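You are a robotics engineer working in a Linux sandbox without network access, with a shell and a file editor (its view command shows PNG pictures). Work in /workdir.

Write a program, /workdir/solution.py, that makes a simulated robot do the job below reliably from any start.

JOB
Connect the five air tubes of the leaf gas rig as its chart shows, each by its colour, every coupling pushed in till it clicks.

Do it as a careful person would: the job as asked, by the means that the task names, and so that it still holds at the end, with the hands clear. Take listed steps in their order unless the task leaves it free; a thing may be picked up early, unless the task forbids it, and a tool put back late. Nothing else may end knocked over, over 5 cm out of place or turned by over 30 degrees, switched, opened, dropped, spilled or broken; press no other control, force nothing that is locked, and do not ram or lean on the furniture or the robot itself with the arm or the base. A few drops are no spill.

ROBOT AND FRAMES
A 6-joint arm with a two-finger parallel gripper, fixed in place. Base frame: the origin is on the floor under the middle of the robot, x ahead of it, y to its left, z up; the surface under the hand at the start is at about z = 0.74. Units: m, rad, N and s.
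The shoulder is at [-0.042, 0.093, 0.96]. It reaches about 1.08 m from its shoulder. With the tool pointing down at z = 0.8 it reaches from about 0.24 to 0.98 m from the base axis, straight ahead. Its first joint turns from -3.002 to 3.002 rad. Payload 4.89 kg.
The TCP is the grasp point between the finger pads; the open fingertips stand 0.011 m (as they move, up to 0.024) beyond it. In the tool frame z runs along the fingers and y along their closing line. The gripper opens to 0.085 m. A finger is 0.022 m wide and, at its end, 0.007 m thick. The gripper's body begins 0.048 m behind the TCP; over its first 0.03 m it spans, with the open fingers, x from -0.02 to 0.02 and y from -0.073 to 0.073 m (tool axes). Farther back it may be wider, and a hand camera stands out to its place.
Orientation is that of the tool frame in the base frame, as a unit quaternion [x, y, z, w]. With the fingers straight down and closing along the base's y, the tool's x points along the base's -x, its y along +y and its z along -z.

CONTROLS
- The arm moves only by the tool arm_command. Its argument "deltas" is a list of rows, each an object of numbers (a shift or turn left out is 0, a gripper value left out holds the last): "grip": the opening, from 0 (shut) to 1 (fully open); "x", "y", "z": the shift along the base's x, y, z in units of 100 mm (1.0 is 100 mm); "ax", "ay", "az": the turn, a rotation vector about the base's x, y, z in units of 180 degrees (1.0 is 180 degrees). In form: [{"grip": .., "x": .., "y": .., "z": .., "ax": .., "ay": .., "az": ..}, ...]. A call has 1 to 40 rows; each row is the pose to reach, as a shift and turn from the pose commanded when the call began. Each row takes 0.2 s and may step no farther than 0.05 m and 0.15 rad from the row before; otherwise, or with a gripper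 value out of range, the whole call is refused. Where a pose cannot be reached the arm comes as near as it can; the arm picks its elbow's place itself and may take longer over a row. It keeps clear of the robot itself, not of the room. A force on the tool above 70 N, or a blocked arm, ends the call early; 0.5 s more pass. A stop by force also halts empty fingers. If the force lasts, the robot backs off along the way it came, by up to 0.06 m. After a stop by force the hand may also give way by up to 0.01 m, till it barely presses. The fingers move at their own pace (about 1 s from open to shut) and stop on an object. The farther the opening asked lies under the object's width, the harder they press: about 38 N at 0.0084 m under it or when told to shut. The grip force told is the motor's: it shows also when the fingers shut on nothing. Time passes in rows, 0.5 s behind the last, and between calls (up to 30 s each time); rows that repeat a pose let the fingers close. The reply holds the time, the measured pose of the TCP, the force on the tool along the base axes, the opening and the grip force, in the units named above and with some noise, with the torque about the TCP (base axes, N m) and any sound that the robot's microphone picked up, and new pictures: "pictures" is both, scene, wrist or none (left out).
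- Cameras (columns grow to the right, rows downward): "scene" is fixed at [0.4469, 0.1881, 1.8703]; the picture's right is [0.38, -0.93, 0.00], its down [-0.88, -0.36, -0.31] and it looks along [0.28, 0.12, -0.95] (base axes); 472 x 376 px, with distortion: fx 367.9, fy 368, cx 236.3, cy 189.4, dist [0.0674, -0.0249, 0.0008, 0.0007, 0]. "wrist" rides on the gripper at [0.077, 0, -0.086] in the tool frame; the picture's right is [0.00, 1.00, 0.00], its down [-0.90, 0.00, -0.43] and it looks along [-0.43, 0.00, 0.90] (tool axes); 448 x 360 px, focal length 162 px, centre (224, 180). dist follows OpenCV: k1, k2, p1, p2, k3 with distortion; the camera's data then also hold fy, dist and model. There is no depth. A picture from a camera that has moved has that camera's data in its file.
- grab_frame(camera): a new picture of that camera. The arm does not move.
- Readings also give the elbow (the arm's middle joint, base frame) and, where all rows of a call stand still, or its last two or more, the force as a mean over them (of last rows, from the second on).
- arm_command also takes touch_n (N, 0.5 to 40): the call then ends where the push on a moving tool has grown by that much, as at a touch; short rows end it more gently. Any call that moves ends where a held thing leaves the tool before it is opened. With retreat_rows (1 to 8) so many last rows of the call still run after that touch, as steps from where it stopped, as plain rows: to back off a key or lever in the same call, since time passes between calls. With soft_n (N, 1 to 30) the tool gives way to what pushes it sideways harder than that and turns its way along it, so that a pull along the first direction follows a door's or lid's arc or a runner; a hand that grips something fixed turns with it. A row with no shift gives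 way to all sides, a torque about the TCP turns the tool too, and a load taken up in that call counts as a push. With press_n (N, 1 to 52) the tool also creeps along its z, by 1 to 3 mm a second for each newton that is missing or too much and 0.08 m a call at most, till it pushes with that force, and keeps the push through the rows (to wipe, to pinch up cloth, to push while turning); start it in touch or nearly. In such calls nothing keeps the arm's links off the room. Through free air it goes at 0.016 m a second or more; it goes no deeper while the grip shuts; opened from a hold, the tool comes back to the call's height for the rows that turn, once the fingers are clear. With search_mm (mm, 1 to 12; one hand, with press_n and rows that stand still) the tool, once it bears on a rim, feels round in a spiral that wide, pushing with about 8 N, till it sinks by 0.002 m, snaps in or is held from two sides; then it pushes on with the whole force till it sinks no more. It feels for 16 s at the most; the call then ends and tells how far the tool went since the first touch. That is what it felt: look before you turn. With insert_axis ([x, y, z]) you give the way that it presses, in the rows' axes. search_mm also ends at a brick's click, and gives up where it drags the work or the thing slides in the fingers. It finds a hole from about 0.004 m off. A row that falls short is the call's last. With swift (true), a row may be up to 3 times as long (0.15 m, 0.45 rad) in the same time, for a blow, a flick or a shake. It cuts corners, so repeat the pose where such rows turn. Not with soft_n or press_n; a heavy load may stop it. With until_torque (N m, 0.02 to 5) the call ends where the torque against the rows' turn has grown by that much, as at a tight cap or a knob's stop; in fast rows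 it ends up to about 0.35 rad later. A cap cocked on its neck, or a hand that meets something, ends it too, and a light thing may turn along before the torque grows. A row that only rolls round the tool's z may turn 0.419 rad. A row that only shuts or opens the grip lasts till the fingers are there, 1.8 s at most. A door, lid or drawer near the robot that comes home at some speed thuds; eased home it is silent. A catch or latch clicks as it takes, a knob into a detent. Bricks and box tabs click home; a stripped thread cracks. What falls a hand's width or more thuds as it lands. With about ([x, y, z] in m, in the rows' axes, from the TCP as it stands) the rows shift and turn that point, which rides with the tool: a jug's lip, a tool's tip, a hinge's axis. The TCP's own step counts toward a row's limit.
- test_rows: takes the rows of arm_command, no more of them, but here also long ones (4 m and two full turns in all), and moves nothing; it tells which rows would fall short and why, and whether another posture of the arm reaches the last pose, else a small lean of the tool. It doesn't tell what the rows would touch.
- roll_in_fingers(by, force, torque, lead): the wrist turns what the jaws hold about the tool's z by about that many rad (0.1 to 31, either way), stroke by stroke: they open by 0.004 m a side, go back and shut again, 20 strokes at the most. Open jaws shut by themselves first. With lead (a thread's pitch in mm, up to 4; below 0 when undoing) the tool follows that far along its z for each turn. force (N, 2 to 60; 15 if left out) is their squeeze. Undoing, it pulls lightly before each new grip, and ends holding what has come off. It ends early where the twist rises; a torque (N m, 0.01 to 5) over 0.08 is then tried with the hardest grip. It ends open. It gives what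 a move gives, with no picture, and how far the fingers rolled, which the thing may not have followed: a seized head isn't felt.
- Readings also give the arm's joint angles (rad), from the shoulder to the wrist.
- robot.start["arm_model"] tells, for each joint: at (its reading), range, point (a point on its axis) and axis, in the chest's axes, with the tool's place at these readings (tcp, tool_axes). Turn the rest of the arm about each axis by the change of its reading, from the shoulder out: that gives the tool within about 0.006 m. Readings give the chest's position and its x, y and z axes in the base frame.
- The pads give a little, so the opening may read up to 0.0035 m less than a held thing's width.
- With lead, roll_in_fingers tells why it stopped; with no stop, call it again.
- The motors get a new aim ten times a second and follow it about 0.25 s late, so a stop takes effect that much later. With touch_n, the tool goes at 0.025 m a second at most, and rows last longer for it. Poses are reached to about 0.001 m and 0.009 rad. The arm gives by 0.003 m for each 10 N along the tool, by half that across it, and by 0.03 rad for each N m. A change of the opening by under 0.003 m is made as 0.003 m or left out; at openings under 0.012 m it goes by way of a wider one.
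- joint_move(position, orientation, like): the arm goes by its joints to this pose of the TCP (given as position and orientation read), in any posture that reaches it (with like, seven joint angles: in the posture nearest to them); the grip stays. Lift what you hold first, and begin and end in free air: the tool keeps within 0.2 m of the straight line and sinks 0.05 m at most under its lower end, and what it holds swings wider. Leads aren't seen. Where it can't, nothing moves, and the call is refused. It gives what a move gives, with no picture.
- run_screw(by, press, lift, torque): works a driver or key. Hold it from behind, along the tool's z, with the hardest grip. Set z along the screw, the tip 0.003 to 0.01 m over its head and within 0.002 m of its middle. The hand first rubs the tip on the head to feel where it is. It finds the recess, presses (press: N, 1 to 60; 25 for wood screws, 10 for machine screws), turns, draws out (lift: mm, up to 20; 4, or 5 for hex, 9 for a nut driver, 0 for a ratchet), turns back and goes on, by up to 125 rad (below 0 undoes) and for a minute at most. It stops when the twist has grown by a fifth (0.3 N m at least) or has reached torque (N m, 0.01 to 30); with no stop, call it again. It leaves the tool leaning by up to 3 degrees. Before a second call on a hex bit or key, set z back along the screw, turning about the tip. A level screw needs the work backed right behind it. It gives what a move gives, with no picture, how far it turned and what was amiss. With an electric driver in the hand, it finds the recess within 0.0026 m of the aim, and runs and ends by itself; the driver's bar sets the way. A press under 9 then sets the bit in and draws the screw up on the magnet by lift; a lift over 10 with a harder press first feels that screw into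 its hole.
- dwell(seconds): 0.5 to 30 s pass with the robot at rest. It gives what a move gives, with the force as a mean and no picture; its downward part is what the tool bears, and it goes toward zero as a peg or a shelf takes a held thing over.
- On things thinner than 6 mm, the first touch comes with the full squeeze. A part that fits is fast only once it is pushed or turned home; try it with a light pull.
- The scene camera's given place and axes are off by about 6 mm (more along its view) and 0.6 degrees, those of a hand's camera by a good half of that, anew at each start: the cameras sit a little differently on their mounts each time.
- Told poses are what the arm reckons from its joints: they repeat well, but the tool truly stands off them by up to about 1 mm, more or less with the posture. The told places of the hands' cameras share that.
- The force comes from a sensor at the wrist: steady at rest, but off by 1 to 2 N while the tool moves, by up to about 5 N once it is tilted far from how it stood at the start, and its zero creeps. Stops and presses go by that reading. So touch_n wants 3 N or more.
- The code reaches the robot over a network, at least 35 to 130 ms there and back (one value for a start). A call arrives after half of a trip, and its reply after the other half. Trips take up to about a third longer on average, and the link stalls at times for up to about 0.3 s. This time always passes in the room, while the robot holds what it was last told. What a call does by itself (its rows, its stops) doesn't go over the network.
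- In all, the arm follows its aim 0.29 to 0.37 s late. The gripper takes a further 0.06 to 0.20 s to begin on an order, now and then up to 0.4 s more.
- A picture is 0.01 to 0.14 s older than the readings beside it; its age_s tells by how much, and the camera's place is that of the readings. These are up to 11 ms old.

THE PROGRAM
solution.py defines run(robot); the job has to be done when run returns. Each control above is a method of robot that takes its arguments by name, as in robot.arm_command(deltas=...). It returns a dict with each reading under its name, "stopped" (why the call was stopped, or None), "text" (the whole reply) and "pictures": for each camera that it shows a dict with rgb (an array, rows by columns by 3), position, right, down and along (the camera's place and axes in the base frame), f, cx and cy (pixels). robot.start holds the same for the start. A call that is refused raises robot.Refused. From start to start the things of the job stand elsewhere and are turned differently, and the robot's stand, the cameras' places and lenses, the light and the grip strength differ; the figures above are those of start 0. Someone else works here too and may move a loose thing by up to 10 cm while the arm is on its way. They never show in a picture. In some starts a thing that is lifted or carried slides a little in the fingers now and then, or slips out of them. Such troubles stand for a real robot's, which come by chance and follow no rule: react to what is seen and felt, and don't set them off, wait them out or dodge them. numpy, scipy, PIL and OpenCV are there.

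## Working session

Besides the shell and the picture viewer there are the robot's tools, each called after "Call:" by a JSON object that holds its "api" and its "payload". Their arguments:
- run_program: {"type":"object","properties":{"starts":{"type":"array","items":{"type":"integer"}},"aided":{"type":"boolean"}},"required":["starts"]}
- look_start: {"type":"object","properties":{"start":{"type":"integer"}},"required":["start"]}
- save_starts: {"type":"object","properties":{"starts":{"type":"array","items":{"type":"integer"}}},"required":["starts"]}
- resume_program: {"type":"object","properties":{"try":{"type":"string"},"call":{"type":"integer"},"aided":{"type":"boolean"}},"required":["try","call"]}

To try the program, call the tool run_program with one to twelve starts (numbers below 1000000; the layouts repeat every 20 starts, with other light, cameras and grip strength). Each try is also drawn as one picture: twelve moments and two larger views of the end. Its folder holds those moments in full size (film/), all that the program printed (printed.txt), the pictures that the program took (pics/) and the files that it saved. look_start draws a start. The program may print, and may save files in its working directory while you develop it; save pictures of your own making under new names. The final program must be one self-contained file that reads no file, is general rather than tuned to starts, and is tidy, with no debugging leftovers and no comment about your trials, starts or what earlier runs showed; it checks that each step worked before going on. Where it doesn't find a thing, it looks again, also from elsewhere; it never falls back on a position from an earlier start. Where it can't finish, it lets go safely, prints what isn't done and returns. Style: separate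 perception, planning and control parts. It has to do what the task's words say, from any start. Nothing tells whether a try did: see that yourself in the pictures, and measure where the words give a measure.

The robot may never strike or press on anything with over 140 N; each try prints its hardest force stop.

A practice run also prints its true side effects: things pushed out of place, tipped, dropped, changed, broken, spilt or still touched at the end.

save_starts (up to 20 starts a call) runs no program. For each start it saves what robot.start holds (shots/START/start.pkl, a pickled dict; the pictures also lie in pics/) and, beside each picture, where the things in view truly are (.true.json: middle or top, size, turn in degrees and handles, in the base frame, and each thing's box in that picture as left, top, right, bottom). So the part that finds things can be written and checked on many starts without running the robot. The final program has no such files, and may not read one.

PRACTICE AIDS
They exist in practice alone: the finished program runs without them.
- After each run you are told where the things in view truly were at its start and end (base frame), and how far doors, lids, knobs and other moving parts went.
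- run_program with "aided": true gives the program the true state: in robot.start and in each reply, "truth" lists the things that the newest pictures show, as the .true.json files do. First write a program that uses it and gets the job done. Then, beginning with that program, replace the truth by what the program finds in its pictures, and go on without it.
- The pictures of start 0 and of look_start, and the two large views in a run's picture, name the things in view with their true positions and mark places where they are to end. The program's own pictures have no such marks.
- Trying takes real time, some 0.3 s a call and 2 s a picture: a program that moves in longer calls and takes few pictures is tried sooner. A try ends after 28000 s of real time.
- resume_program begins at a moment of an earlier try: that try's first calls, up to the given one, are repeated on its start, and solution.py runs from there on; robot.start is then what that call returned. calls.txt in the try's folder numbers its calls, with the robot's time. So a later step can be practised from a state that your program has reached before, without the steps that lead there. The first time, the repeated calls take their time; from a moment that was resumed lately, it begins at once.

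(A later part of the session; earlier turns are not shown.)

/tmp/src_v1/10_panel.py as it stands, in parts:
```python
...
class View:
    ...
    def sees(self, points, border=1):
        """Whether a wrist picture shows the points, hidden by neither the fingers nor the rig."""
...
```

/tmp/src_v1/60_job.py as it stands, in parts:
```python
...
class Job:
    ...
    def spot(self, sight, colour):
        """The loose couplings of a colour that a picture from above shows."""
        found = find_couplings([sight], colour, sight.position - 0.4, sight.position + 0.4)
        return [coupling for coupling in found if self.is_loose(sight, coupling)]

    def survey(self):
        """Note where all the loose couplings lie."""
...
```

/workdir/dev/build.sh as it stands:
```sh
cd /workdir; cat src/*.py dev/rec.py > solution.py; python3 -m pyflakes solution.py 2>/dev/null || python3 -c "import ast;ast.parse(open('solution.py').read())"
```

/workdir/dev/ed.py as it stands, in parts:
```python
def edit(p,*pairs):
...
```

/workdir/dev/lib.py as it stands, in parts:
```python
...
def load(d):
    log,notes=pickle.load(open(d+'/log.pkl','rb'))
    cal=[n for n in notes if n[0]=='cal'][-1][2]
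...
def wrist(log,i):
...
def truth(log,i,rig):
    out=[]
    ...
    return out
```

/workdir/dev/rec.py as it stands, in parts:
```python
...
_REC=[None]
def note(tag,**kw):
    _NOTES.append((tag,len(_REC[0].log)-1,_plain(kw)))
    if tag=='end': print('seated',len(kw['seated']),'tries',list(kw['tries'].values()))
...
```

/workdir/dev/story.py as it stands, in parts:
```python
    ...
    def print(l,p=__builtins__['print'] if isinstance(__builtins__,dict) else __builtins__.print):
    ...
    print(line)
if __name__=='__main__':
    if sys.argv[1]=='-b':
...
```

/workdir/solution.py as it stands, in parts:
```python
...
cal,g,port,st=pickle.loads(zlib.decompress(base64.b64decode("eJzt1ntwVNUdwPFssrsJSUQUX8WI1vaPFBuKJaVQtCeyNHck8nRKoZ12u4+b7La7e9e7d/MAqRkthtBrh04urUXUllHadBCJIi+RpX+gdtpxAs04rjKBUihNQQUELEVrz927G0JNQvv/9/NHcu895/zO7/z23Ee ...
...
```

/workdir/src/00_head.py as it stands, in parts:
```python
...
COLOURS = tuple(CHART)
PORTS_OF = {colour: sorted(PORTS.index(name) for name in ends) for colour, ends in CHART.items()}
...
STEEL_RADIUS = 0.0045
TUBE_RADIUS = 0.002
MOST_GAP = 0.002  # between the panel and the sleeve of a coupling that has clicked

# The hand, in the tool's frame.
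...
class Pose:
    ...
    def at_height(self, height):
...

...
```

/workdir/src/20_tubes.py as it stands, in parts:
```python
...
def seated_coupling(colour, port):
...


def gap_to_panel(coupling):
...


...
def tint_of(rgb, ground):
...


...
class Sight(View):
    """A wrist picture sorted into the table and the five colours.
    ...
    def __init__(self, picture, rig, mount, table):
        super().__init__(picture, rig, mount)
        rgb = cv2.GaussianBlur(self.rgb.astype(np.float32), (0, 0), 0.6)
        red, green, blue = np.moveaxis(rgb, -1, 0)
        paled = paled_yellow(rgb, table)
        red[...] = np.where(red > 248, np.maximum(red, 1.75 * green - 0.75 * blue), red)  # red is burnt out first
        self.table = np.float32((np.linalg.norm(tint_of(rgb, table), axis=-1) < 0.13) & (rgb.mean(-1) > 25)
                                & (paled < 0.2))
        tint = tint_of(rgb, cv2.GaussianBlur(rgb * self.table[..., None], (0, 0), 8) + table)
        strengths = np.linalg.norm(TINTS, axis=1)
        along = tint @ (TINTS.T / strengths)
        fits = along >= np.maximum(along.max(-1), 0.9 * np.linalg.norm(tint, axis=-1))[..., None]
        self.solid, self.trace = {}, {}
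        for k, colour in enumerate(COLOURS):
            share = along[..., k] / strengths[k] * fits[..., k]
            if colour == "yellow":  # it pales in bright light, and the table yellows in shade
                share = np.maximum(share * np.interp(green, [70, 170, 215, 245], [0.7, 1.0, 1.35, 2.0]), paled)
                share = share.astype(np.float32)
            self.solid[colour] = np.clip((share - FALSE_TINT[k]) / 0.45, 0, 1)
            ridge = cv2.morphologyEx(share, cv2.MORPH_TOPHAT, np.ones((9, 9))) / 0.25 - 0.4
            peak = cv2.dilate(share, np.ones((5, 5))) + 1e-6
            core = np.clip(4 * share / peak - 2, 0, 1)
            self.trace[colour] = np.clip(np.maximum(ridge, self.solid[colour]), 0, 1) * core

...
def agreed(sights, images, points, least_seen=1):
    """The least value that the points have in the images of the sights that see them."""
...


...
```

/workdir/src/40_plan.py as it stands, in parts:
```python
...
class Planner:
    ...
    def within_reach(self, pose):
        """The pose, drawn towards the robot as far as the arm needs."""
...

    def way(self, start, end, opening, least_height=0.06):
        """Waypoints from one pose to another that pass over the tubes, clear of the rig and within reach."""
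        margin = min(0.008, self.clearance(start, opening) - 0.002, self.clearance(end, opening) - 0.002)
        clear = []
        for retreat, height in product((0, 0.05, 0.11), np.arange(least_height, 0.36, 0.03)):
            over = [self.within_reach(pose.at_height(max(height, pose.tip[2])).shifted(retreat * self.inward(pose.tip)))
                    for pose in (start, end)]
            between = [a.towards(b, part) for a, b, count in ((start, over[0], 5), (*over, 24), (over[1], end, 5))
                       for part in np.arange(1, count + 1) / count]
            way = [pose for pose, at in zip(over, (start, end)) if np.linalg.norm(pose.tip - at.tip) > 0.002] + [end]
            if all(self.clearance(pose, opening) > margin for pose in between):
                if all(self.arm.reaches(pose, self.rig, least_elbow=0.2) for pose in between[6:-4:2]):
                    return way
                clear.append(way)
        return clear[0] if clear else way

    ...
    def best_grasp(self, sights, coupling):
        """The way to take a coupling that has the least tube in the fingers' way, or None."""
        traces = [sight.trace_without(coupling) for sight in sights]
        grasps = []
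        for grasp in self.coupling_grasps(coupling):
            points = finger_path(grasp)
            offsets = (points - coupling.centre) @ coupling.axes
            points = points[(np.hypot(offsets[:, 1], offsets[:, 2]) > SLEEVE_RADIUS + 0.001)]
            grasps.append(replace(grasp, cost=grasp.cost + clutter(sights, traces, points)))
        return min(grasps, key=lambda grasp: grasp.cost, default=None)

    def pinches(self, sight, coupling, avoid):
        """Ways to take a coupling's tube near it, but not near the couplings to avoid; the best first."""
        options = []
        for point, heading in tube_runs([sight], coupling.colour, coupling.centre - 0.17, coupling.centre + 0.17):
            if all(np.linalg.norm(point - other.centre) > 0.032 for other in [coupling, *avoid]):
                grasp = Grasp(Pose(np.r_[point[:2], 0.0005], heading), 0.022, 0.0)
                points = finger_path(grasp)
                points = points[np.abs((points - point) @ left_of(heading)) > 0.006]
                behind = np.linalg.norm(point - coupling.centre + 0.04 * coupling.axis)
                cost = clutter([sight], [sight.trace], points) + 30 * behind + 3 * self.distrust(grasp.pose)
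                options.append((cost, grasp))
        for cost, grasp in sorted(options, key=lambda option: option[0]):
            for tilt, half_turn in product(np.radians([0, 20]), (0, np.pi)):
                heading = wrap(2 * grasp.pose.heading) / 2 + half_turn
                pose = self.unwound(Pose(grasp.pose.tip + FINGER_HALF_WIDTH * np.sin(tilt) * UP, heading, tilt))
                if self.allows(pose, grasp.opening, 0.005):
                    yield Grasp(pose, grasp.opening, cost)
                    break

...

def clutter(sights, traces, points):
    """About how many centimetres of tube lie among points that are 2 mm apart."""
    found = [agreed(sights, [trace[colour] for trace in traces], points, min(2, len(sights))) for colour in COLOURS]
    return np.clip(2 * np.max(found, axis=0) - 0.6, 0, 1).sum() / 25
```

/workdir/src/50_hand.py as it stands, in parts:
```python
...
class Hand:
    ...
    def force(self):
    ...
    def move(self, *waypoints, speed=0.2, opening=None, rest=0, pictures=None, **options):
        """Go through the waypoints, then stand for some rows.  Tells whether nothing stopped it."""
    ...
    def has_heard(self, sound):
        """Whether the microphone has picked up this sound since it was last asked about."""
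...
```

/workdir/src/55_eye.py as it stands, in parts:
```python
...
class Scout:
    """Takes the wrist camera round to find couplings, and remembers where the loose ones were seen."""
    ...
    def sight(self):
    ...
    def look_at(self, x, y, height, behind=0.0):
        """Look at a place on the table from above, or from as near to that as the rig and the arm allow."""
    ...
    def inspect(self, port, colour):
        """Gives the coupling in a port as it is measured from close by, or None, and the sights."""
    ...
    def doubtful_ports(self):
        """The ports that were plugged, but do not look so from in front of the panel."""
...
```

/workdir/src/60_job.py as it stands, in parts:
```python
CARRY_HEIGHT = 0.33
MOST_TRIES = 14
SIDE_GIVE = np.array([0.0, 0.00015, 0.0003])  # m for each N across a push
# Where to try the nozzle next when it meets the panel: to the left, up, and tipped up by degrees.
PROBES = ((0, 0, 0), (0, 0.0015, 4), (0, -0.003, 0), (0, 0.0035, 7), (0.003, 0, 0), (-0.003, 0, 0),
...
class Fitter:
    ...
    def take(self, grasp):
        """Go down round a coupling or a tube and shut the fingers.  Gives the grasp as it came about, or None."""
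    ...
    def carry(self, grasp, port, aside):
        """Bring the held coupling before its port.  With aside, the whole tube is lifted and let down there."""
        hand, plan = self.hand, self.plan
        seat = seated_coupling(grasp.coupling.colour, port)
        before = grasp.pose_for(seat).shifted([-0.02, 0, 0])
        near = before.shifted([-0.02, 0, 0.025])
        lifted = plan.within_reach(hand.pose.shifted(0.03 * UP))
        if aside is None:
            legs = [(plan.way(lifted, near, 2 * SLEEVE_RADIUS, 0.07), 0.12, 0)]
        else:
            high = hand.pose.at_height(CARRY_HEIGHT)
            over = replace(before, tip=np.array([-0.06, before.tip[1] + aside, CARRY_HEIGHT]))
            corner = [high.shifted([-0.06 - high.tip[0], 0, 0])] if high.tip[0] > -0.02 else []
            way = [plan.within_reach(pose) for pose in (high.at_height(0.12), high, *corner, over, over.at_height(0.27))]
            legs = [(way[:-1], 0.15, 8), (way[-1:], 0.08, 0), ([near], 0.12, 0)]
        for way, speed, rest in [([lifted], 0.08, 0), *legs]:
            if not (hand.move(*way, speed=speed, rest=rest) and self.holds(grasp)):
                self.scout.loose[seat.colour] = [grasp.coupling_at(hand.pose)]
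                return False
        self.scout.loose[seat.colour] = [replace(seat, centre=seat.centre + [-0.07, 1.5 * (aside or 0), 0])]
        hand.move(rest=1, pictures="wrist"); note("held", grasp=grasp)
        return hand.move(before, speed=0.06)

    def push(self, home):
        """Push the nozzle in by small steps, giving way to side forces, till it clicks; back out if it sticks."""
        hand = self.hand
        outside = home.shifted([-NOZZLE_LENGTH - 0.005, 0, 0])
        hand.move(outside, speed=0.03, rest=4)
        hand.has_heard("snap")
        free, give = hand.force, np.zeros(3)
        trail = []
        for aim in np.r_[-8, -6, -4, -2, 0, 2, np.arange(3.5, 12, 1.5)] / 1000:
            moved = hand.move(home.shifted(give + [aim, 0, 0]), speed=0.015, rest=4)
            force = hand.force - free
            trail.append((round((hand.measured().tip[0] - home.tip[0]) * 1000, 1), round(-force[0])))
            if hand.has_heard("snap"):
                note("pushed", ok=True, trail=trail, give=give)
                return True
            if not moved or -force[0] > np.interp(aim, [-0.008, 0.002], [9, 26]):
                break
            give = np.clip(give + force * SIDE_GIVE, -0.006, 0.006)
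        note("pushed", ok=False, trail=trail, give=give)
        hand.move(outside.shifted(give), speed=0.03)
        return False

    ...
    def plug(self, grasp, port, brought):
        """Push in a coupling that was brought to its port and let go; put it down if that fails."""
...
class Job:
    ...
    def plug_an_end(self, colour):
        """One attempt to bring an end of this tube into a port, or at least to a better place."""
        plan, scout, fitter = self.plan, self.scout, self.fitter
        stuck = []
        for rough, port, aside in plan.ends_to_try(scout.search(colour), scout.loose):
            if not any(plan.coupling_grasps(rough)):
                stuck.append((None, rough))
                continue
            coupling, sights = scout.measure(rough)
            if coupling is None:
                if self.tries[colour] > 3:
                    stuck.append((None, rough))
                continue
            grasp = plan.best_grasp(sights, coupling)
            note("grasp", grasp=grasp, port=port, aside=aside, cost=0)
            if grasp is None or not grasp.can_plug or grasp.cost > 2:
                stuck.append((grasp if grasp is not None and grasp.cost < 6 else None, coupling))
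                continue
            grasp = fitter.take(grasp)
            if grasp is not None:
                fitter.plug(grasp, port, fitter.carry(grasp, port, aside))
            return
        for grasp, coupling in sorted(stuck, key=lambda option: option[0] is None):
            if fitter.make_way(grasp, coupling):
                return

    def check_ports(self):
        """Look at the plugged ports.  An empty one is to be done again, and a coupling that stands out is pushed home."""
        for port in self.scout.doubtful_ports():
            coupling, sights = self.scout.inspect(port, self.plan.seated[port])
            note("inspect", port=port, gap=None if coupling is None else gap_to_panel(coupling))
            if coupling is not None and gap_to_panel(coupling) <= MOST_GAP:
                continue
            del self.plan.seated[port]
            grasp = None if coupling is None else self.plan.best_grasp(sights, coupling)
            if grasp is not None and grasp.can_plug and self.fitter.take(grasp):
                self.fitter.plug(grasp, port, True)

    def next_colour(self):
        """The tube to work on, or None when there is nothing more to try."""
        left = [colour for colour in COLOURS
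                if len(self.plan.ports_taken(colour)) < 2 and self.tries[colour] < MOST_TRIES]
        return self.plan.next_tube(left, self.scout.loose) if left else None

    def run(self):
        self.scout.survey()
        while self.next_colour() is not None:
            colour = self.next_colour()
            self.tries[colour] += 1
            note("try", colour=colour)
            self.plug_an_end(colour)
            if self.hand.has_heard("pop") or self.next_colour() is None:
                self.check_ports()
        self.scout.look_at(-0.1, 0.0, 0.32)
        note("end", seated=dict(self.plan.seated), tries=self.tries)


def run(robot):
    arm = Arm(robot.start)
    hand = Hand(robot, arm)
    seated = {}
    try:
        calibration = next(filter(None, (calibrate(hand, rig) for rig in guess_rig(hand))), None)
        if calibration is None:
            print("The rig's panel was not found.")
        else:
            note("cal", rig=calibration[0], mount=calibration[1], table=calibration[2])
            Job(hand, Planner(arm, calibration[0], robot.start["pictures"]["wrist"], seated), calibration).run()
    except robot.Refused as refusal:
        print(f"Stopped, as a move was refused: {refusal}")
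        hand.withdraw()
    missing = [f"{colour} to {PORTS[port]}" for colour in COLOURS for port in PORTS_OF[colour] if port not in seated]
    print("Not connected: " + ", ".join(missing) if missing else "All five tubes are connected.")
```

View /workdir/runs/014_start1259/rise.png

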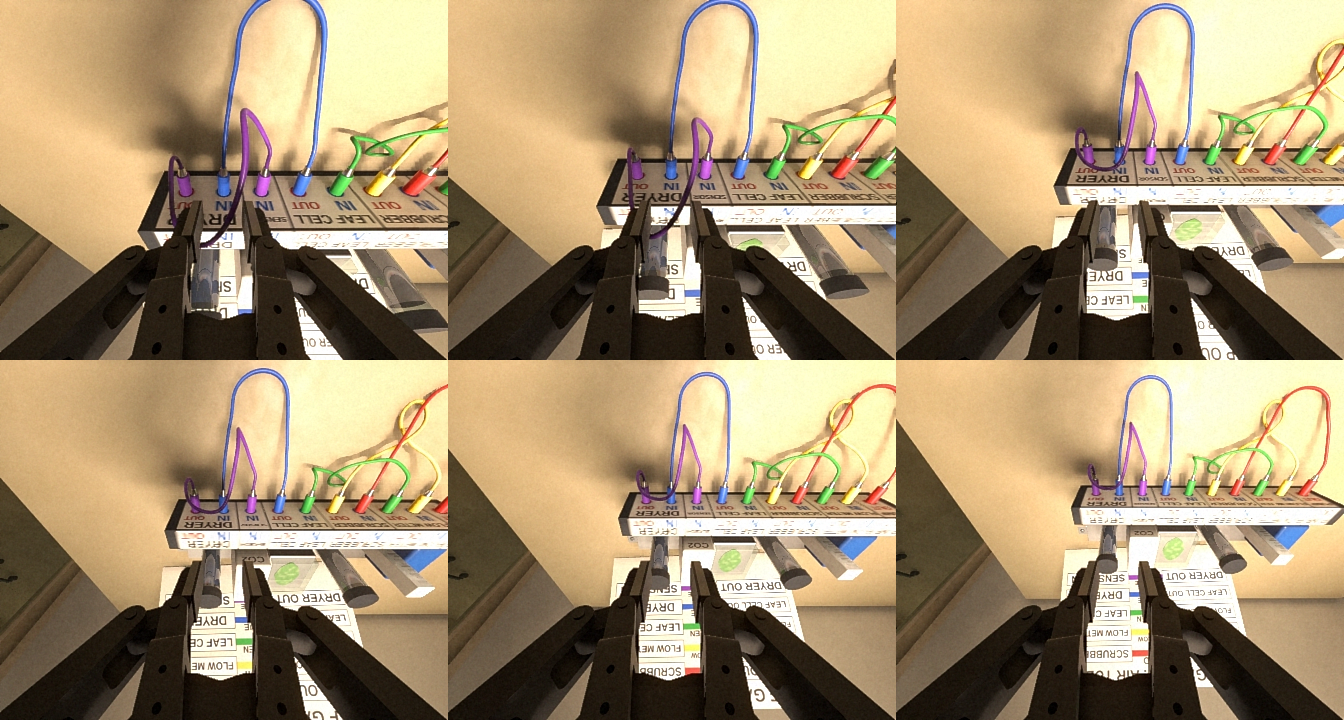

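```bash
cd /workdir && cat > /tmp/e.py <<'E'
import sys; sys.path.insert(0,'dev')
from ed import edit
edit('src/00_head.py',("TUBE_RADIUS = 0.002\n","TUBE_RADIUS = 0.002\nLOOP_HEIGHT = 0.18  # no plugged tube reaches this high, even if it stands up\n"))
edit('src/20_tubes.py',
("""        self.table = np.float32((np.linalg.norm(tint_of(rgb, table), axis=-1) < 0.13) & (rgb.mean(-1) > 25)
                                & (paled < 0.2))
""","""        slack = np.interp(green, [40, 80], [0.22, 0.13])  # the table is of a warmer colour in deep shade
        self.table = np.float32((np.linalg.norm(tint_of(rgb, table), axis=-1) < slack) & (green > 20) & (paled < 0.2))
"""))
edit('src/40_plan.py',
("least_height=0.06):","least_height=LOOP_HEIGHT):"),
("clutter(sights, traces, points)))","clutter(sights, traces, points, coupling.colour)))"),
("clutter([sight], [sight.trace], points) +","clutter([sight], [sight.trace], points, coupling.colour) +"),
(("def clutter(","/ 25\n"),'''def clutter(sights, traces, points, own_colour):
    """About how many centimetres of tube lie among points that are 2 mm apart; other tubes count twice."""
    found = [agreed(sights, [trace[colour] for trace in traces], points, min(2, len(sights))) for colour in COLOURS]
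    weights = [[1 if colour == own_colour else 2] for colour in COLOURS]
    return (weights * np.clip(2 * np.array(found) - 0.6, 0, 1)).max(0).sum() / 25
'''))
edit('src/55_eye.py',("< 6:","< 4:"))
E
cat dev/ed.py; python3 /tmp/e.py; tail -12 src/40_plan.py
```

```text
def edit(p,*pairs):
    s=open(p).read()
    for a,b in pairs:
        if isinstance(a,tuple):
            i=s.index(a[0]); j=s.index(a[1],i); s=s[:i]+b+s[j:]
        else:
            assert a in s,a
            s=s.replace(a,b)
    open(p,'w').write(s)
    points = points.reshape(-1, 3) + [0, 0, 0.002 - FINGER_HALF_WIDTH * abs(np.sin(grasp.pose.tilt))]
    return grasp.pose.tip + points @ turn_about(UP, grasp.pose.heading).T


def clutter(sights, traces, points, own_colour):
    """About how many centimetres of tube lie among points that are 2 mm apart; other tubes count twice."""
    found = [agreed(sights, [trace[colour] for trace in traces], points, min(2, len(sights))) for colour in COLOURS]
    weights = [[1 if colour == own_colour else 2] for colour in COLOURS]
    return (weights * np.clip(2 * np.array(found) - 0.6, 0, 1)).max(0).sum() / 25
/ 25
```

```bash
cd /workdir && cat > /tmp/e.py <<'E'
import sys; sys.path.insert(0,'dev')
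from ed import edit
edit('src/40_plan.py',("/ 25\n/ 25\n","/ 25\n"))
edit('src/60_job.py',
("MOST_TRIES = 14\n","MOST_TRIES = 14\nMOST_CHECKS = 12\n"),
("        free, give = hand.force, np.zeros(3)\n","        free, give, pushes = hand.force, np.zeros(3), [0.0]\n"),
("""            if not moved or -force[0] > np.interp(aim, [-0.008, 0.002], [9, 26]):
""","""            pushes.append(-force[0])
            slides = 20 < pushes[-1] < pushes[-2] + 2
            if not moved or slides or pushes[-1] > np.interp(aim, [-0.008, 0.003], [9, 28]):
"""),
("""        stuck = []
        for rough""","""        self.tries[colour] += 1
        note("try", colour=colour)
        stuck = []
        for rough"""),
(("    def check_ports(self):","    def next_colour"),'''    def check_ports(self):
        """Look at the plugged ports, and end clear of them.  Tells whether they are still as they were seen.

        An empty port is to be done again, and a coupling that stands out is pushed home.
        """
        touched = False
        for port in self.scout.doubtful_ports():
            coupling, sights = self.scout.inspect(port, self.plan.seated[port])
            note("inspect", port=port, gap=None if coupling is None else gap_to_panel(coupling))
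            if coupling is not None and gap_to_panel(coupling) <= MOST_GAP:
                continue
            del self.plan.seated[port]
            grasp = None if coupling is None else self.plan.best_grasp(sights, coupling)
            if grasp is not None and grasp.can_plug:
                touched = True
                if self.fitter.take(grasp):
                    self.fitter.plug(grasp, port, True)
        self.hand.move(self.plan.within_reach(self.hand.pose.at_height(0.25)), rest=1)
        return not self.hand.has_heard("pop") and not touched

'''),
(("    def run(self):","\n\ndef run(robot)"),'''    def run(self):
        self.scout.survey()
        settled = True
        for _ in range(MOST_CHECKS):
            while settled and self.next_colour() is not None:
                self.plug_an_end(self.next_colour())
                settled = not self.hand.has_heard("pop")
            settled = self.check_ports()
            if settled and self.next_colour() is None:
                break
        note("end", seated=dict(self.plan.seated), tries=self.tries, _scout=self.scout)
'''))
edit('dev/rec.py',("def note(tag,**kw):\n","def note(tag,_scout=None,**kw):\n    if _scout: _scout.look_at(-0.1,0.0,0.32)\n"))
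E
python3 /tmp/e.py; sh dev/build.sh; cat > dev/spots.py <<'E'
# detection of loose couplings in all search/survey pictures against the truth
from lib import *
from multiprocessing import Pool
def one(d):
    log,notes,rig,mount=load(d); cal=[n for n in notes if n[0]=='cal'][-1][2]; out=[]; hit=0
    class P:
        seated={}
        def ports_taken(s,c): return [p for p in PORTS_OF[c] if p in s.seated]
    sc=Scout(None,P(),None)
    sv=[i for t,i,k in notes if t=='survey'][0]
    for i,colours in [(j,COLOURS) for j in (sv-2,sv-1,sv)]+[(i,[k['colour']]) for t,i,k in notes if t=='search']:
        if not log[i][2].get('pictures'): continue
        s=Sight(wrist(log,i),rig,mount,cal['table']); T=truth(log,i,rig)
        if not T: continue
        P.seated={p:t[0] for t in T for p in range(10) if np.linalg.norm(t[1]-seated_coupling('red',p).centre)<.005}
        for colour in colours:
            F=sc.spot(s,colour); L=[t[1] for t in T if t[0]==colour and t[1][2]<.03]
            for c in F:
                if all(np.linalg.norm((c.centre-l)[:2])>.015 for l in L): out.append(f'F{d[5:]}@{i}{colour[0]}{c.centre[:2].round(2)}')
            if len(colours)==1:
                for l in L:
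                    if s.sees(l,6):
                        if all(np.linalg.norm((c.centre-l)[:2])>.015 for c in F): out.append(f'M{d[5:]}@{i}{colour[0]}')
                        else: hit+=1
    return hit,out
if __name__=='__main__':
    R=Pool(8).map(one,sorted(sum([glob.glob('runs/'+a) for a in sys.argv[1:]],[])))
    print(sum(r[0] for r in R),' '.join(sum([r[1] for r in R],[])).replace('_start','_'))
E
nproc; time python3 dev/spots.py '010*' '013*'
```

```text
2
368 F013_1259@8p[0.24 0.01] M013_1259@184g F013_647@201y[-0.06  0.08] M013_647@201y
real	0m43.631s
user	1m21.268s
sys	0m4.537s
```

Call:
{"api": "run_program", "payload": {"starts": [1305,1408,1511,1615,1716,1817,1918,2019,2100,2203,2307,2406], "aided": true}}

```text
start 1305: the program ran to its end; ended at 630 s after 263 calls; force stops 0; side effects: none; picture: runs/015_start1305/film.png
truly, at the start (base frame, m): red tube middle [0.77, 0.017, 0.745]; red coupling middle [0.796, 0.108, 0.747], turned -32.0 degrees; red coupling middle [0.843, 0.079, 0.747], turned -33.0 degrees; yellow tube middle [0.366, 0.529, 0.743]; yellow coupling middle [0.451, 0.569, 0.746], turned -81.0 degrees; yellow coupling middle [0.46, 0.516, 0.746], turned -81.0 degrees; green tube middle [0.816, 0.068, 0.743]; green coupling middle [0.904, 0.105, 0.746], turned -84.0 degrees; green coupling middle [0.91, 0.052, 0.746], turned -84.0 degrees; blue tube middle [0.358, 0.682, 0.743]; purple tube middle [0.597, 0.147, 0.743]; purple coupling middle [0.521, 0.203, 0.746], turned 37.0 degrees; purple coupling middle [0.564, 0.235, 0.746], turned 37.0 degrees
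truly, at the end (base frame, m): red tube middle [0.493, 0.387, 0.765]; red coupling middle [0.508, 0.493, 0.78], turned -45.0 degrees; red coupling middle [0.597, 0.403, 0.78], turned -45.0 degrees; yellow tube middle [0.522, 0.358, 0.763]; yellow coupling middle [0.538, 0.463, 0.78], turned -45.0 degrees; yellow coupling middle [0.627, 0.373, 0.78], turned -45.0 degrees; green tube middle [0.552, 0.329, 0.761]; green coupling middle [0.568, 0.433, 0.78], turned -45.0 degrees; green coupling middle [0.656, 0.344, 0.78], turned -45.0 degrees; blue tube middle [0.655, 0.222, 0.763]; blue coupling middle [0.686, 0.314, 0.78], turned -45.0 degrees; blue coupling middle [0.746, 0.255, 0.78], turned -45.0 degrees; purple tube middle [0.684, 0.193, 0.761]; purple coupling middle [0.716, 0.285, 0.78], turned -45.0 degrees; purple coupling middle [0.775, 0.225, 0.78], turned -45.0 degrees; tube chart middle [0.801, 0.606, 0.873], turned -43.0 degrees
truly, parts that move: glass office door turns from 0 (shut) to 100 (open) degrees: 92 at the start, 92 to 92 on the way, 92 at the end
seated 10 tries [2, 2, 2, 2, 2]
All five tubes are connected.

start 1408: the program ran to its end; ended at 691 s after 277 calls; force stops 0; side effects: none; picture: runs/015_start1408/film.png
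truly, at the start (base frame, m): red tube middle [0.837, 0.234, 0.743]; red coupling middle [0.922, 0.276, 0.746], turned -80.0 degrees; red coupling middle [0.931, 0.223, 0.746], turned -80.0 degrees; yellow tube middle [0.339, 0.455, 0.743]; yellow coupling middle [0.423, 0.498, 0.746], turned -79.0 degrees; yellow coupling middle [0.433, 0.445, 0.746], turned -79.0 degrees; green tube middle [0.865, 0.096, 0.743]; green coupling middle [0.94, 0.155, 0.746], turned -68.0 degrees; green coupling middle [0.96, 0.105, 0.746], turned -68.0 degrees; blue tube middle [0.316, 0.566, 0.743]; blue coupling middle [0.302, 0.66, 0.746], turned -8.0 degrees; blue coupling middle [0.356, 0.653, 0.746], turned -8.0 degrees; purple tube middle [0.663, 0.312, 0.743]; purple coupling middle [0.578, 0.348, 0.746], turned 56.0 degrees; purple coupling middle [0.608, 0.392, 0.746], turned 56.0 degrees
truly, at the end (base frame, m): red tube middle [0.458, 0.422, 0.765]; red coupling middle [0.473, 0.528, 0.78], turned -45.0 degrees; red coupling middle [0.562, 0.439, 0.78], turned -45.0 degrees; yellow tube middle [0.487, 0.394, 0.763]; yellow coupling middle [0.503, 0.498, 0.78], turned -44.0 degrees; yellow coupling middle [0.592, 0.409, 0.78], turned -45.0 degrees; green tube middle [0.517, 0.364, 0.761]; green coupling middle [0.532, 0.468, 0.78], turned -45.0 degrees; green coupling middle [0.621, 0.379, 0.78], turned -45.0 degrees; blue tube middle [0.619, 0.258, 0.762]; blue coupling middle [0.651, 0.35, 0.78], turned -45.0 degrees; blue coupling middle [0.71, 0.29, 0.78], turned -45.0 degrees; purple tube middle [0.645, 0.234, 0.761]; purple coupling middle [0.681, 0.32, 0.78], turned -45.0 degrees; purple coupling middle [0.74, 0.261, 0.78], turned -45.0 degrees; tube chart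 middle [0.813, 0.583, 0.873], turned -44.0 degrees
truly, parts that move: glass office door turns from 0 (shut) to 100 (open) degrees: 92 at the start, 92 to 92 on the way, 92 at the end
seated 10 tries [2, 2, 2, 2, 3]
All five tubes are connected.

start 1511: the program ran to its end; ended at 719 s after 281 calls; force stops 0; side effects: none; picture: runs/015_start1511/film.png
truly, at the start (base frame, m): red tube middle [0.721, 0.148, 0.743]; red coupling middle [0.767, 0.231, 0.746], turned -45.0 degrees; red coupling middle [0.805, 0.192, 0.746], turned -45.0 degrees; yellow tube middle [0.362, 0.564, 0.743]; yellow coupling middle [0.373, 0.658, 0.746], turned -23.0 degrees; yellow coupling middle [0.422, 0.636, 0.746], turned -23.0 degrees; green tube middle [0.897, 0.186, 0.743]; green coupling middle [0.957, 0.26, 0.746], turned -55.0 degrees; green coupling middle [0.987, 0.216, 0.746], turned -55.0 degrees; blue tube middle [0.214, 0.753, 0.743]; blue coupling middle [0.288, 0.812, 0.746], turned -67.0 degrees; blue coupling middle [0.309, 0.762, 0.746], turned -67.0 degrees; purple tube middle [0.589, 0.308, 0.743]; purple coupling middle [0.509, 0.359, 0.746], turned 41.0 degrees; purple coupling middle [0.55, 0.394, 0.746], turned 41.0 degrees
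truly, at the end (base frame, m): red tube middle [0.422, 0.458, 0.764]; red coupling middle [0.437, 0.563, 0.78], turned -45.0 degrees; red coupling middle [0.526, 0.474, 0.78], turned -45.0 degrees; yellow tube middle [0.451, 0.43, 0.763]; yellow coupling middle [0.467, 0.534, 0.78], turned -45.0 degrees; yellow coupling middle [0.556, 0.444, 0.781], turned -45.0 degrees; green tube middle [0.481, 0.4, 0.76]; green coupling middle [0.496, 0.504, 0.78], turned -45.0 degrees; green coupling middle [0.586, 0.415, 0.78], turned -45.0 degrees; blue tube middle [0.584, 0.293, 0.762]; blue coupling middle [0.616, 0.385, 0.78], turned -45.0 degrees; blue coupling middle [0.675, 0.326, 0.78], turned -45.0 degrees; purple tube middle [0.613, 0.265, 0.761]; purple coupling middle [0.645, 0.355, 0.78], turned -45.0 degrees; purple coupling middle [0.705, 0.296, 0.78], turned -45.0 degrees; tube chart middle [0.819, 0.573, 0.873], turned -42.0 degrees
seated 10 tries [2, 3, 2, 2, 2]
All five tubes are connected.

start 1615: the program ran to its end; ended at 685 s after 266 calls; force stops 0; side effects: none; picture: runs/015_start1615/film.png
truly, at the start (base frame, m): red tube middle [0.849, 0.113, 0.743]; red coupling middle [0.929, 0.164, 0.746], turned -40.0 degrees; yellow tube middle [0.374, 0.457, 0.743]; yellow coupling middle [0.42, 0.539, 0.746], turned -46.0 degrees; yellow coupling middle [0.458, 0.5, 0.746], turned -46.0 degrees; green tube middle [0.795, -0.015, 0.743]; green coupling middle [0.869, 0.045, 0.746], turned -68.0 degrees; green coupling middle [0.89, -0.005, 0.746], turned -68.0 degrees; blue tube middle [0.357, 0.749, 0.743]; blue coupling middle [0.444, 0.787, 0.746], turned -83.0 degrees; blue coupling middle [0.451, 0.733, 0.746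], turned -83.0 degrees; purple tube middle [0.628, 0.214, 0.743]; purple coupling middle [0.539, 0.247, 0.746], turned 53.0 degrees; purple coupling middle [0.571, 0.29, 0.746], turned 53.0 degrees
truly, at the end (base frame, m): red tube middle [0.493, 0.387, 0.765]; red coupling middle [0.508, 0.493, 0.78], turned -45.0 degrees; red coupling middle [0.597, 0.403, 0.781], turned -45.0 degrees; yellow tube middle [0.523, 0.358, 0.763]; yellow coupling middle [0.538, 0.463, 0.78], turned -45.0 degrees; yellow coupling middle [0.627, 0.374, 0.78], turned -45.0 degrees; green tube middle [0.552, 0.328, 0.76]; green coupling middle [0.567, 0.433, 0.78], turned -45.0 degrees; green coupling middle [0.656, 0.344, 0.779], turned -45.0 degrees; blue tube middle [0.654, 0.222, 0.763]; blue coupling middle [0.686, 0.314, 0.78], turned -45.0 degrees; blue coupling middle [0.746, 0.255, 0.78], turned -45.0 degrees; purple tube middle [0.685, 0.193, 0.761]; purple coupling middle [0.716, 0.285, 0.78], turned -45.0 degrees; purple coupling middle [0.775, 0.225, 0.78], turned -45.0 degrees; tube chart middle [0.918, 0.479, 0.873], turned -39.0 degrees
truly, parts that move: glass office door turns from 0 (shut) to 100 (open) degrees: 92 at the start, 92 to 92 on the way, 92 at the end
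seated 10 tries [2, 2, 2, 2, 2]
All five tubes are connected.

start 1716: the program ran to its end; ended at 672 s after 274 calls; force stops 0; side effects: none; picture: runs/015_start1716/film.png
truly, at the start (base frame, m): red tube middle [0.815, 0.137, 0.745]; red coupling middle [0.806, 0.237, 0.747], turned -8.0 degrees; red coupling middle [0.886, 0.206, 0.746], turned -30.0 degrees; yellow tube middle [0.271, 0.483, 0.743]; yellow coupling middle [0.329, 0.557, 0.746], turned -54.0 degrees; yellow coupling middle [0.361, 0.514, 0.746], turned -54.0 degrees; green tube middle [0.871, 0.025, 0.743]; green coupling middle [0.884, 0.12, 0.746], turned -24.0 degrees; blue tube middle [0.391, 0.626, 0.743]; blue coupling middle [0.392, 0.721, 0.746], turned -17.0 degrees; blue coupling middle [0.444, 0.705, 0.746], turned -17.0 degrees; purple tube middle [0.765, 0.165, 0.743]; purple coupling middle [0.673, 0.188, 0.746], turned 60.0 degrees; purple coupling middle [0.699, 0.234, 0.746], turned 60.0 degrees
truly, at the end (base frame, m): red tube middle [0.458, 0.423, 0.765]; red coupling middle [0.473, 0.528, 0.78], turned -45.0 degrees; red coupling middle [0.562, 0.439, 0.781], turned -45.0 degrees; yellow tube middle [0.487, 0.394, 0.763]; yellow coupling middle [0.503, 0.498, 0.78], turned -45.0 degrees; yellow coupling middle [0.592, 0.409, 0.78], turned -45.0 degrees; green tube middle [0.517, 0.364, 0.761]; green coupling middle [0.532, 0.469, 0.78], turned -45.0 degrees; green coupling middle [0.621, 0.38, 0.78], turned -45.0 degrees; blue tube middle [0.619, 0.258, 0.762]; blue coupling middle [0.651, 0.35, 0.78], turned -45.0 degrees; blue coupling middle [0.71, 0.29, 0.78], turned -45.0 degrees; purple tube middle [0.648, 0.23, 0.761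]; purple coupling middle [0.68, 0.32, 0.78], turned -45.0 degrees; purple coupling middle [0.74, 0.261, 0.78], turned -46.0 degrees; tube chart middle [0.886, 0.572, 0.873], turned -46.0 degrees
truly, parts that move: glass office door turns from 0 (shut) to 100 (open) degrees: 92 at the start, 92 to 92 on the way, 92 at the end
seated 10 tries [2, 2, 2, 2, 2]
All five tubes are connected.

start 1817: the program ran to its end; ended at 673 s after 271 calls; force stops 0; side effects: none; picture: runs/015_start1817/film.png
truly, at the start (base frame, m): red tube middle [0.697, 0.038, 0.743]; red coupling middle [0.775, 0.089, 0.746], turned -74.0 degrees; red coupling middle [0.792, 0.038, 0.746], turned -73.0 degrees; yellow tube middle [0.31, 0.398, 0.743]; yellow coupling middle [0.339, 0.488, 0.746], turned -34.0 degrees; yellow coupling middle [0.384, 0.458, 0.746], turned -34.0 degrees; green tube middle [0.85, -0.086, 0.743]; green coupling middle [0.879, 0.005, 0.746], turned -34.0 degrees; green coupling middle [0.923, -0.026, 0.746], turned -34.0 degrees; blue tube middle [0.255, 0.477, 0.743]; blue coupling middle [0.262, 0.572, 0.746], turned -21.0 degrees; blue coupling middle [0.313, 0.553, 0.746], turned -20.0 degrees; purple tube middle [0.607, 0.012, 0.743]; purple coupling middle [0.568, 0.097, 0.746], turned 10.0 degrees; purple coupling middle [0.62, 0.106, 0.746], turned 5.0 degrees
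truly, at the end (base frame, m): red tube middle [0.422, 0.316, 0.763]; red coupling middle [0.438, 0.422, 0.78], turned -45.0 degrees; red coupling middle [0.526, 0.333, 0.779], turned -45.0 degrees; yellow tube middle [0.452, 0.288, 0.762]; yellow coupling middle [0.467, 0.392, 0.78], turned -45.0 degrees; yellow coupling middle [0.556, 0.303, 0.78], turned -45.0 degrees; green tube middle [0.482, 0.258, 0.76]; green coupling middle [0.497, 0.362, 0.779], turned -46.0 degrees; green coupling middle [0.586, 0.273, 0.78], turned -45.0 degrees; blue tube middle [0.584, 0.151, 0.763]; blue coupling middle [0.616, 0.244, 0.78], turned -45.0 degrees; blue coupling middle [0.675, 0.184, 0.78], turned -45.0 degrees; purple tube middle [0.613, 0.123, 0.76]; purple coupling middle [0.645, 0.214, 0.78], turned -45.0 degrees; purple coupling middle [0.704, 0.154, 0.78], turned -45.0 degrees; tube chart middle [0.817, 0.463, 0.873], turned -39.0 degrees
truly, parts that move: glass office door turns from 0 (shut) to 100 (open) degrees: 92 at the start, 92 to 92 on the way, 92 at the end
seated 10 tries [2, 2, 2, 2, 2]
All five tubes are connected.

start 1918: the program ran to its end; ended at 756 s after 297 calls; force stops 0; side effects: none; picture: runs/015_start1918/film.png
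truly, at the start (base frame, m): red tube middle [0.775, 0.175, 0.743]; red coupling middle [0.795, 0.268, 0.746], turned -29.0 degrees; red coupling middle [0.842, 0.242, 0.746], turned -29.0 degrees; yellow tube middle [0.213, 0.519, 0.743]; yellow coupling middle [0.217, 0.614, 0.746], turned -19.0 degrees; yellow coupling middle [0.268, 0.596, 0.746], turned -19.0 degrees; green tube middle [0.692, 0.008, 0.743]; green coupling middle [0.706, 0.102, 0.746], turned -25.0 degrees; green coupling middle [0.755, 0.079, 0.746], turned -25.0 degrees; blue tube middle [0.152, 0.666, 0.743]; blue coupling middle [0.226, 0.726, 0.746], turned -67.0 degrees; blue coupling middle [0.247, 0.676, 0.746], turned -67.0 degrees; purple tube middle [0.551, 0.331, 0.743]; purple coupling middle [0.457, 0.322, 0.746], turned 80.0 degrees; purple coupling middle [0.467, 0.375, 0.746], turned 80.0 degrees
truly, at the end (base frame, m): red tube middle [0.352, 0.458, 0.763]; red coupling middle [0.367, 0.563, 0.78], turned -45.0 degrees; red coupling middle [0.456, 0.474, 0.78], turned -45.0 degrees; yellow tube middle [0.382, 0.43, 0.76]; yellow coupling middle [0.397, 0.534, 0.78], turned -45.0 degrees; yellow coupling middle [0.486, 0.444, 0.78], turned -45.0 degrees; green tube middle [0.446, 0.411, 0.763]; green coupling middle [0.426, 0.503, 0.78], turned -44.0 degrees; green coupling middle [0.515, 0.415, 0.78], turned -45.0 degrees; blue tube middle [0.513, 0.293, 0.762]; blue coupling middle [0.545, 0.385, 0.78], turned -44.0 degrees; blue coupling middle [0.604, 0.325, 0.78], turned -45.0 degrees; purple tube middle [0.541, 0.266, 0.761]; purple coupling middle [0.575, 0.355, 0.78], turned -45.0 degrees; purple coupling middle [0.634, 0.296, 0.78], turned -45.0 degrees;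 tube chart middle [0.701, 0.653, 0.873], turned -38.0 degrees
truly, parts that move: glass office door turns from 0 (shut) to 100 (open) degrees: 92 at the start, 92 to 92 on the way, 92 at the end
seated 10 tries [2, 2, 3, 2, 2]
All five tubes are connected.

start 2019: the program ran to its end; ended at 763 s after 297 calls; force stops 0; side effects: none; picture: runs/015_start2019/film.png
truly, at the start (base frame, m): red tube middle [0.559, 0.18, 0.743]; red coupling middle [0.605, 0.262, 0.746], turned -46.0 degrees; red coupling middle [0.643, 0.224, 0.746], turned -46.0 degrees; yellow tube middle [0.208, 0.471, 0.743]; yellow coupling middle [0.192, 0.564, 0.746], turned -6.0 degrees; yellow coupling middle [0.245, 0.558, 0.746], turned -6.0 degrees; green tube middle [0.847, 0.136, 0.743]; green coupling middle [0.869, 0.229, 0.746], turned -30.0 degrees; green coupling middle [0.916, 0.202, 0.746], turned -30.0 degrees; blue tube middle [0.317, 0.651, 0.743]; blue coupling middle [0.355, 0.738, 0.746], turned -40.0 degrees; blue coupling middle [0.397, 0.704, 0.746], turned -40.0 degrees; purple tube middle [0.565, 0.291, 0.743]; purple coupling middle [0.507, 0.356, 0.746], turned 25.0 degrees; purple coupling middle [0.555, 0.378, 0.746], turned 26.0 degrees
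truly, at the end (base frame, m): red tube middle [0.352, 0.46, 0.76]; red coupling middle [0.367, 0.563, 0.78], turned -45.0 degrees; red coupling middle [0.456, 0.474, 0.78], turned -45.0 degrees; yellow tube middle [0.381, 0.429, 0.762]; yellow coupling middle [0.396, 0.533, 0.781], turned -45.0 degrees; yellow coupling middle [0.486, 0.445, 0.78], turned -45.0 degrees; green tube middle [0.409, 0.4, 0.763]; green coupling middle [0.426, 0.504, 0.78], turned -45.0 degrees; green coupling middle [0.515, 0.415, 0.78], turned -45.0 degrees; blue tube middle [0.521, 0.288, 0.76]; blue coupling middle [0.545, 0.385, 0.78], turned -45.0 degrees; blue coupling middle [0.604, 0.326, 0.78], turned -45.0 degrees; purple tube middle [0.547, 0.267, 0.764]; purple coupling middle [0.575, 0.355, 0.78], turned -45.0 degrees; purple coupling middle [0.634, 0.296, 0.78], turned -45.0 degrees; tube chart middle [0.75, 0.569, 0.873], turned -42.0 degrees
seated 10 tries [2, 2, 2, 4, 2]
All five tubes are connected.

start 2100: the program ran to its end; ended at 721 s after 280 calls; force stops 0; side effects: none; picture: runs/015_start2100/film.png
truly, at the start (base frame, m): red tube middle [0.909, 0.122, 0.745]; red coupling middle [0.915, 0.218, 0.746], turned -20.0 degrees; red coupling middle [0.976, 0.193, 0.747], turned -25.0 degrees; yellow tube middle [0.553, 0.558, 0.743]; yellow coupling middle [0.567, 0.643, 0.746], turned -13.0 degrees; yellow coupling middle [0.619, 0.631, 0.746], turned -14.0 degrees; green tube middle [0.932, 0.115, 0.744]; green coupling middle [1.016, 0.16, 0.746], turned -82.0 degrees; green coupling middle [1.028, 0.1, 0.746], turned -81.0 degrees; blue tube middle [0.398, 0.605, 0.743]; blue coupling middle [0.414, 0.698, 0.746],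 turned -26.0 degrees; blue coupling middle [0.463, 0.675, 0.746], turned -26.0 degrees; purple tube middle [0.681, 0.241, 0.743]; purple coupling middle [0.641, 0.327, 0.746], turned 9.0 degrees; purple coupling middle [0.694, 0.335, 0.746], turned 9.0 degrees
truly, at the end (base frame, m): red tube middle [0.565, 0.387, 0.762]; red coupling middle [0.578, 0.492, 0.78], turned -46.0 degrees; red coupling middle [0.668, 0.403, 0.78], turned -45.0 degrees; yellow tube middle [0.587, 0.368, 0.762]; yellow coupling middle [0.608, 0.463, 0.779], turned -45.0 degrees; yellow coupling middle [0.698, 0.374, 0.78], turned -46.0 degrees; green tube middle [0.623, 0.329, 0.76]; green coupling middle [0.638, 0.433, 0.78], turned -45.0 degrees; green coupling middle [0.727, 0.344, 0.78], turned -45.0 degrees; blue tube middle [0.726, 0.222, 0.762]; blue coupling middle [0.757, 0.314, 0.78], turned -45.0 degrees; blue coupling middle [0.817, 0.255, 0.78], turned -45.0 degrees; purple tube middle [0.754, 0.195, 0.762]; purple coupling middle [0.787, 0.284, 0.781], turned -45.0 degrees; purple coupling middle [0.846, 0.225, 0.78], turned -46.0 degrees; tube chart middle [0.921, 0.555, 0.873], turned -45.0 degrees
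truly, parts that move: glass office door turns from 0 (shut) to 100 (open) degrees: 92 at the start, 92 to 92 on the way, 92 at the end
seated 10 tries [2, 3, 2, 2, 2]
All five tubes are connected.

start 2203: the program ran to its end; ended at 660 s after 263 calls; force stops 0; side effects: none; picture: runs/015_start2203/film.png
truly, at the start (base frame, m): red tube middle [0.975, 0.212, 0.743]; red coupling middle [1.013, 0.299, 0.746], turned -7.0 degrees; yellow tube middle [0.397, 0.573, 0.743]; yellow coupling middle [0.402, 0.667, 0.746], turned -20.0 degrees; yellow coupling middle [0.453, 0.649, 0.746], turned -20.0 degrees; green tube middle [1.002, 0.192, 0.745]; green coupling middle [1.056, 0.267, 0.747], turned -57.0 degrees; green coupling middle [1.095, 0.226, 0.746], turned -54.0 degrees; blue tube middle [0.362, 0.668, 0.743]; blue coupling middle [0.366, 0.763, 0.746], turned -18.0 degrees; blue coupling middle [0.417, 0.745, 0.746], turned -18.0 degrees; purple tube middle [0.709, 0.322, 0.743]; purple coupling middle [0.615, 0.333, 0.746], turned 67.0 degrees; purple coupling middle [0.636, 0.382, 0.746], turned 67.0 degrees
truly, at the end (base frame, m): red tube middle [0.528, 0.494, 0.763]; red coupling middle [0.544, 0.599, 0.78], turned -45.0 degrees; red coupling middle [0.632, 0.509, 0.78], turned -45.0 degrees; yellow tube middle [0.558, 0.465, 0.762]; yellow coupling middle [0.573, 0.569, 0.78], turned -45.0 degrees; yellow coupling middle [0.662, 0.48, 0.78], turned -45.0 degrees; green tube middle [0.587, 0.435, 0.76]; green coupling middle [0.602, 0.539, 0.78], turned -45.0 degrees; green coupling middle [0.692, 0.45, 0.78], turned -45.0 degrees; blue tube middle [0.689, 0.328, 0.763]; blue coupling middle [0.722,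 0.42, 0.78], turned -45.0 degrees; blue coupling middle [0.781, 0.361, 0.78], turned -45.0 degrees; purple tube middle [0.719, 0.3, 0.76]; purple coupling middle [0.751, 0.391, 0.78], turned -45.0 degrees; purple coupling middle [0.811, 0.331, 0.779], turned -45.0 degrees; tube chart middle [0.897, 0.661, 0.873], turned -39.0 degrees
seated 10 tries [2, 2, 2, 2, 2]
All five tubes are connected.

start 2307: the program ran to its end; ended at 694 s after 279 calls; force stops 0; side effects: none; picture: runs/015_start2307/film.png
truly, at the start (base frame, m): red tube middle [0.86, 0.264, 0.743]; red coupling middle [0.874, 0.358, 0.746], turned -26.0 degrees; red coupling middle [0.923, 0.334, 0.746], turned -26.0 degrees; yellow tube middle [0.365, 0.662, 0.743]; yellow coupling middle [0.408, 0.746, 0.746], turned -43.0 degrees; yellow coupling middle [0.447, 0.709, 0.746], turned -43.0 degrees; green tube middle [0.724, 0.099, 0.743]; green coupling middle [0.762, 0.186, 0.746], turned -40.0 degrees; green coupling middle [0.804, 0.151, 0.746], turned -40.0 degrees; blue tube middle [0.27, 0.714, 0.743]; blue coupling middle [0.31, 0.8, 0.746], turned -41.0 degrees; blue coupling middle [0.35, 0.765, 0.746], turned -41.0 degrees; purple tube middle [0.728, 0.192, 0.743]; purple coupling middle [0.71, 0.262, 0.746], turned 25.0 degrees; purple coupling middle [0.759, 0.284, 0.746], turned 25.0 degrees
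truly, at the end (base frame, m): red tube middle [0.458, 0.493, 0.765]; red coupling middle [0.473, 0.599, 0.78], turned -45.0 degrees; red coupling middle [0.562, 0.51, 0.78], turned -45.0 degrees; yellow tube middle [0.486, 0.466, 0.76]; yellow coupling middle [0.503, 0.569, 0.78], turned -45.0 degrees; yellow coupling middle [0.591, 0.479, 0.78], turned -45.0 degrees; green tube middle [0.516, 0.435, 0.761]; green coupling middle [0.532, 0.539, 0.78], turned -45.0 degrees; green coupling middle [0.621, 0.45, 0.78], turned -45.0 degrees; blue tube middle [0.619, 0.328, 0.762]; blue coupling middle [0.651, 0.421, 0.78], turned -45.0 degrees; blue coupling middle [0.71, 0.361, 0.78], turned -45.0 degrees; purple tube middle [0.635, 0.341, 0.763]; purple coupling middle [0.681, 0.391, 0.78], turned -45.0 degrees; purple coupling middle [0.739, 0.331, 0.78], turned -48.0 degrees; tube chart middle [0.828, 0.673, 0.873], turned -50.0 degrees
truly, parts that move: glass office door turns from 0 (shut) to 100 (open) degrees: 92 at the start, 92 to 92 on the way, 92 at the end
seated 10 tries [2, 2, 2, 2, 3]
All five tubes are connected.

start 2406: the program ran to its end; ended at 863 s after 363 calls; force stops 0; side effects: none; picture: runs/015_start2406/film.png
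truly, at the start (base frame, m): red tube middle [0.767, 0.057, 0.743]; red coupling middle [0.758, 0.151, 0.746], turned -11.0 degrees; red coupling middle [0.811, 0.141, 0.746], turned -11.0 degrees; yellow tube middle [0.43, 0.466, 0.743]; yellow coupling middle [0.444, 0.56, 0.746], turned -25.0 degrees; yellow coupling middle [0.493, 0.537, 0.746], turned -25.0 degrees; green tube middle [1.033, 0.001, 0.743]; green coupling middle [1.039, 0.096, 0.746], turned -20.0 degrees; green coupling middle [1.089, 0.078, 0.746], turned -20.0 degrees; blue tube middle [0.346, 0.544, 0.743]; blue coupling middle [0.357, 0.638, 0.746], turned -23.0 degrees; blue coupling middle [0.407, 0.618, 0.746], turned -23.0 degrees; purple tube middle [0.633, 0.161, 0.743]; purple coupling middle [0.542, 0.184, 0.746], turned 59.0 degrees; purple coupling middle [0.569, 0.231, 0.746], turned 59.0 degrees
truly, at the end (base frame, m): red tube middle [0.529, 0.353, 0.761]; red coupling middle [0.543, 0.457, 0.78], turned -45.0 degrees; red coupling middle [0.632, 0.368, 0.78], turned -45.0 degrees; yellow tube middle [0.557, 0.324, 0.761]; yellow coupling middle [0.573, 0.427, 0.78], turned -45.0 degrees; yellow coupling middle [0.662, 0.339, 0.78], turned -45.0 degrees; green tube middle [0.586, 0.294, 0.763]; green coupling middle [0.603, 0.398, 0.78], turned -45.0 degrees; green coupling middle [0.692, 0.309, 0.78], turned -45.0 degrees; blue tube middle [0.689, 0.188, 0.761]; blue coupling middle [0.721, 0.279, 0.78], turned -45.0 degrees; blue coupling middle [0.781, 0.22, 0.78], turned -45.0 degrees; purple tube middle [0.719, 0.159, 0.761]; purple coupling middle [0.751, 0.249, 0.78], turned -45.0 degrees; purple coupling middle [0.811, 0.19, 0.78], turned -45.0 degrees; tube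 chart middle [0.946, 0.428, 0.873], turned -45.0 degrees
seated 10 tries [2, 2, 4, 2, 2]
All five tubes are connected.
```

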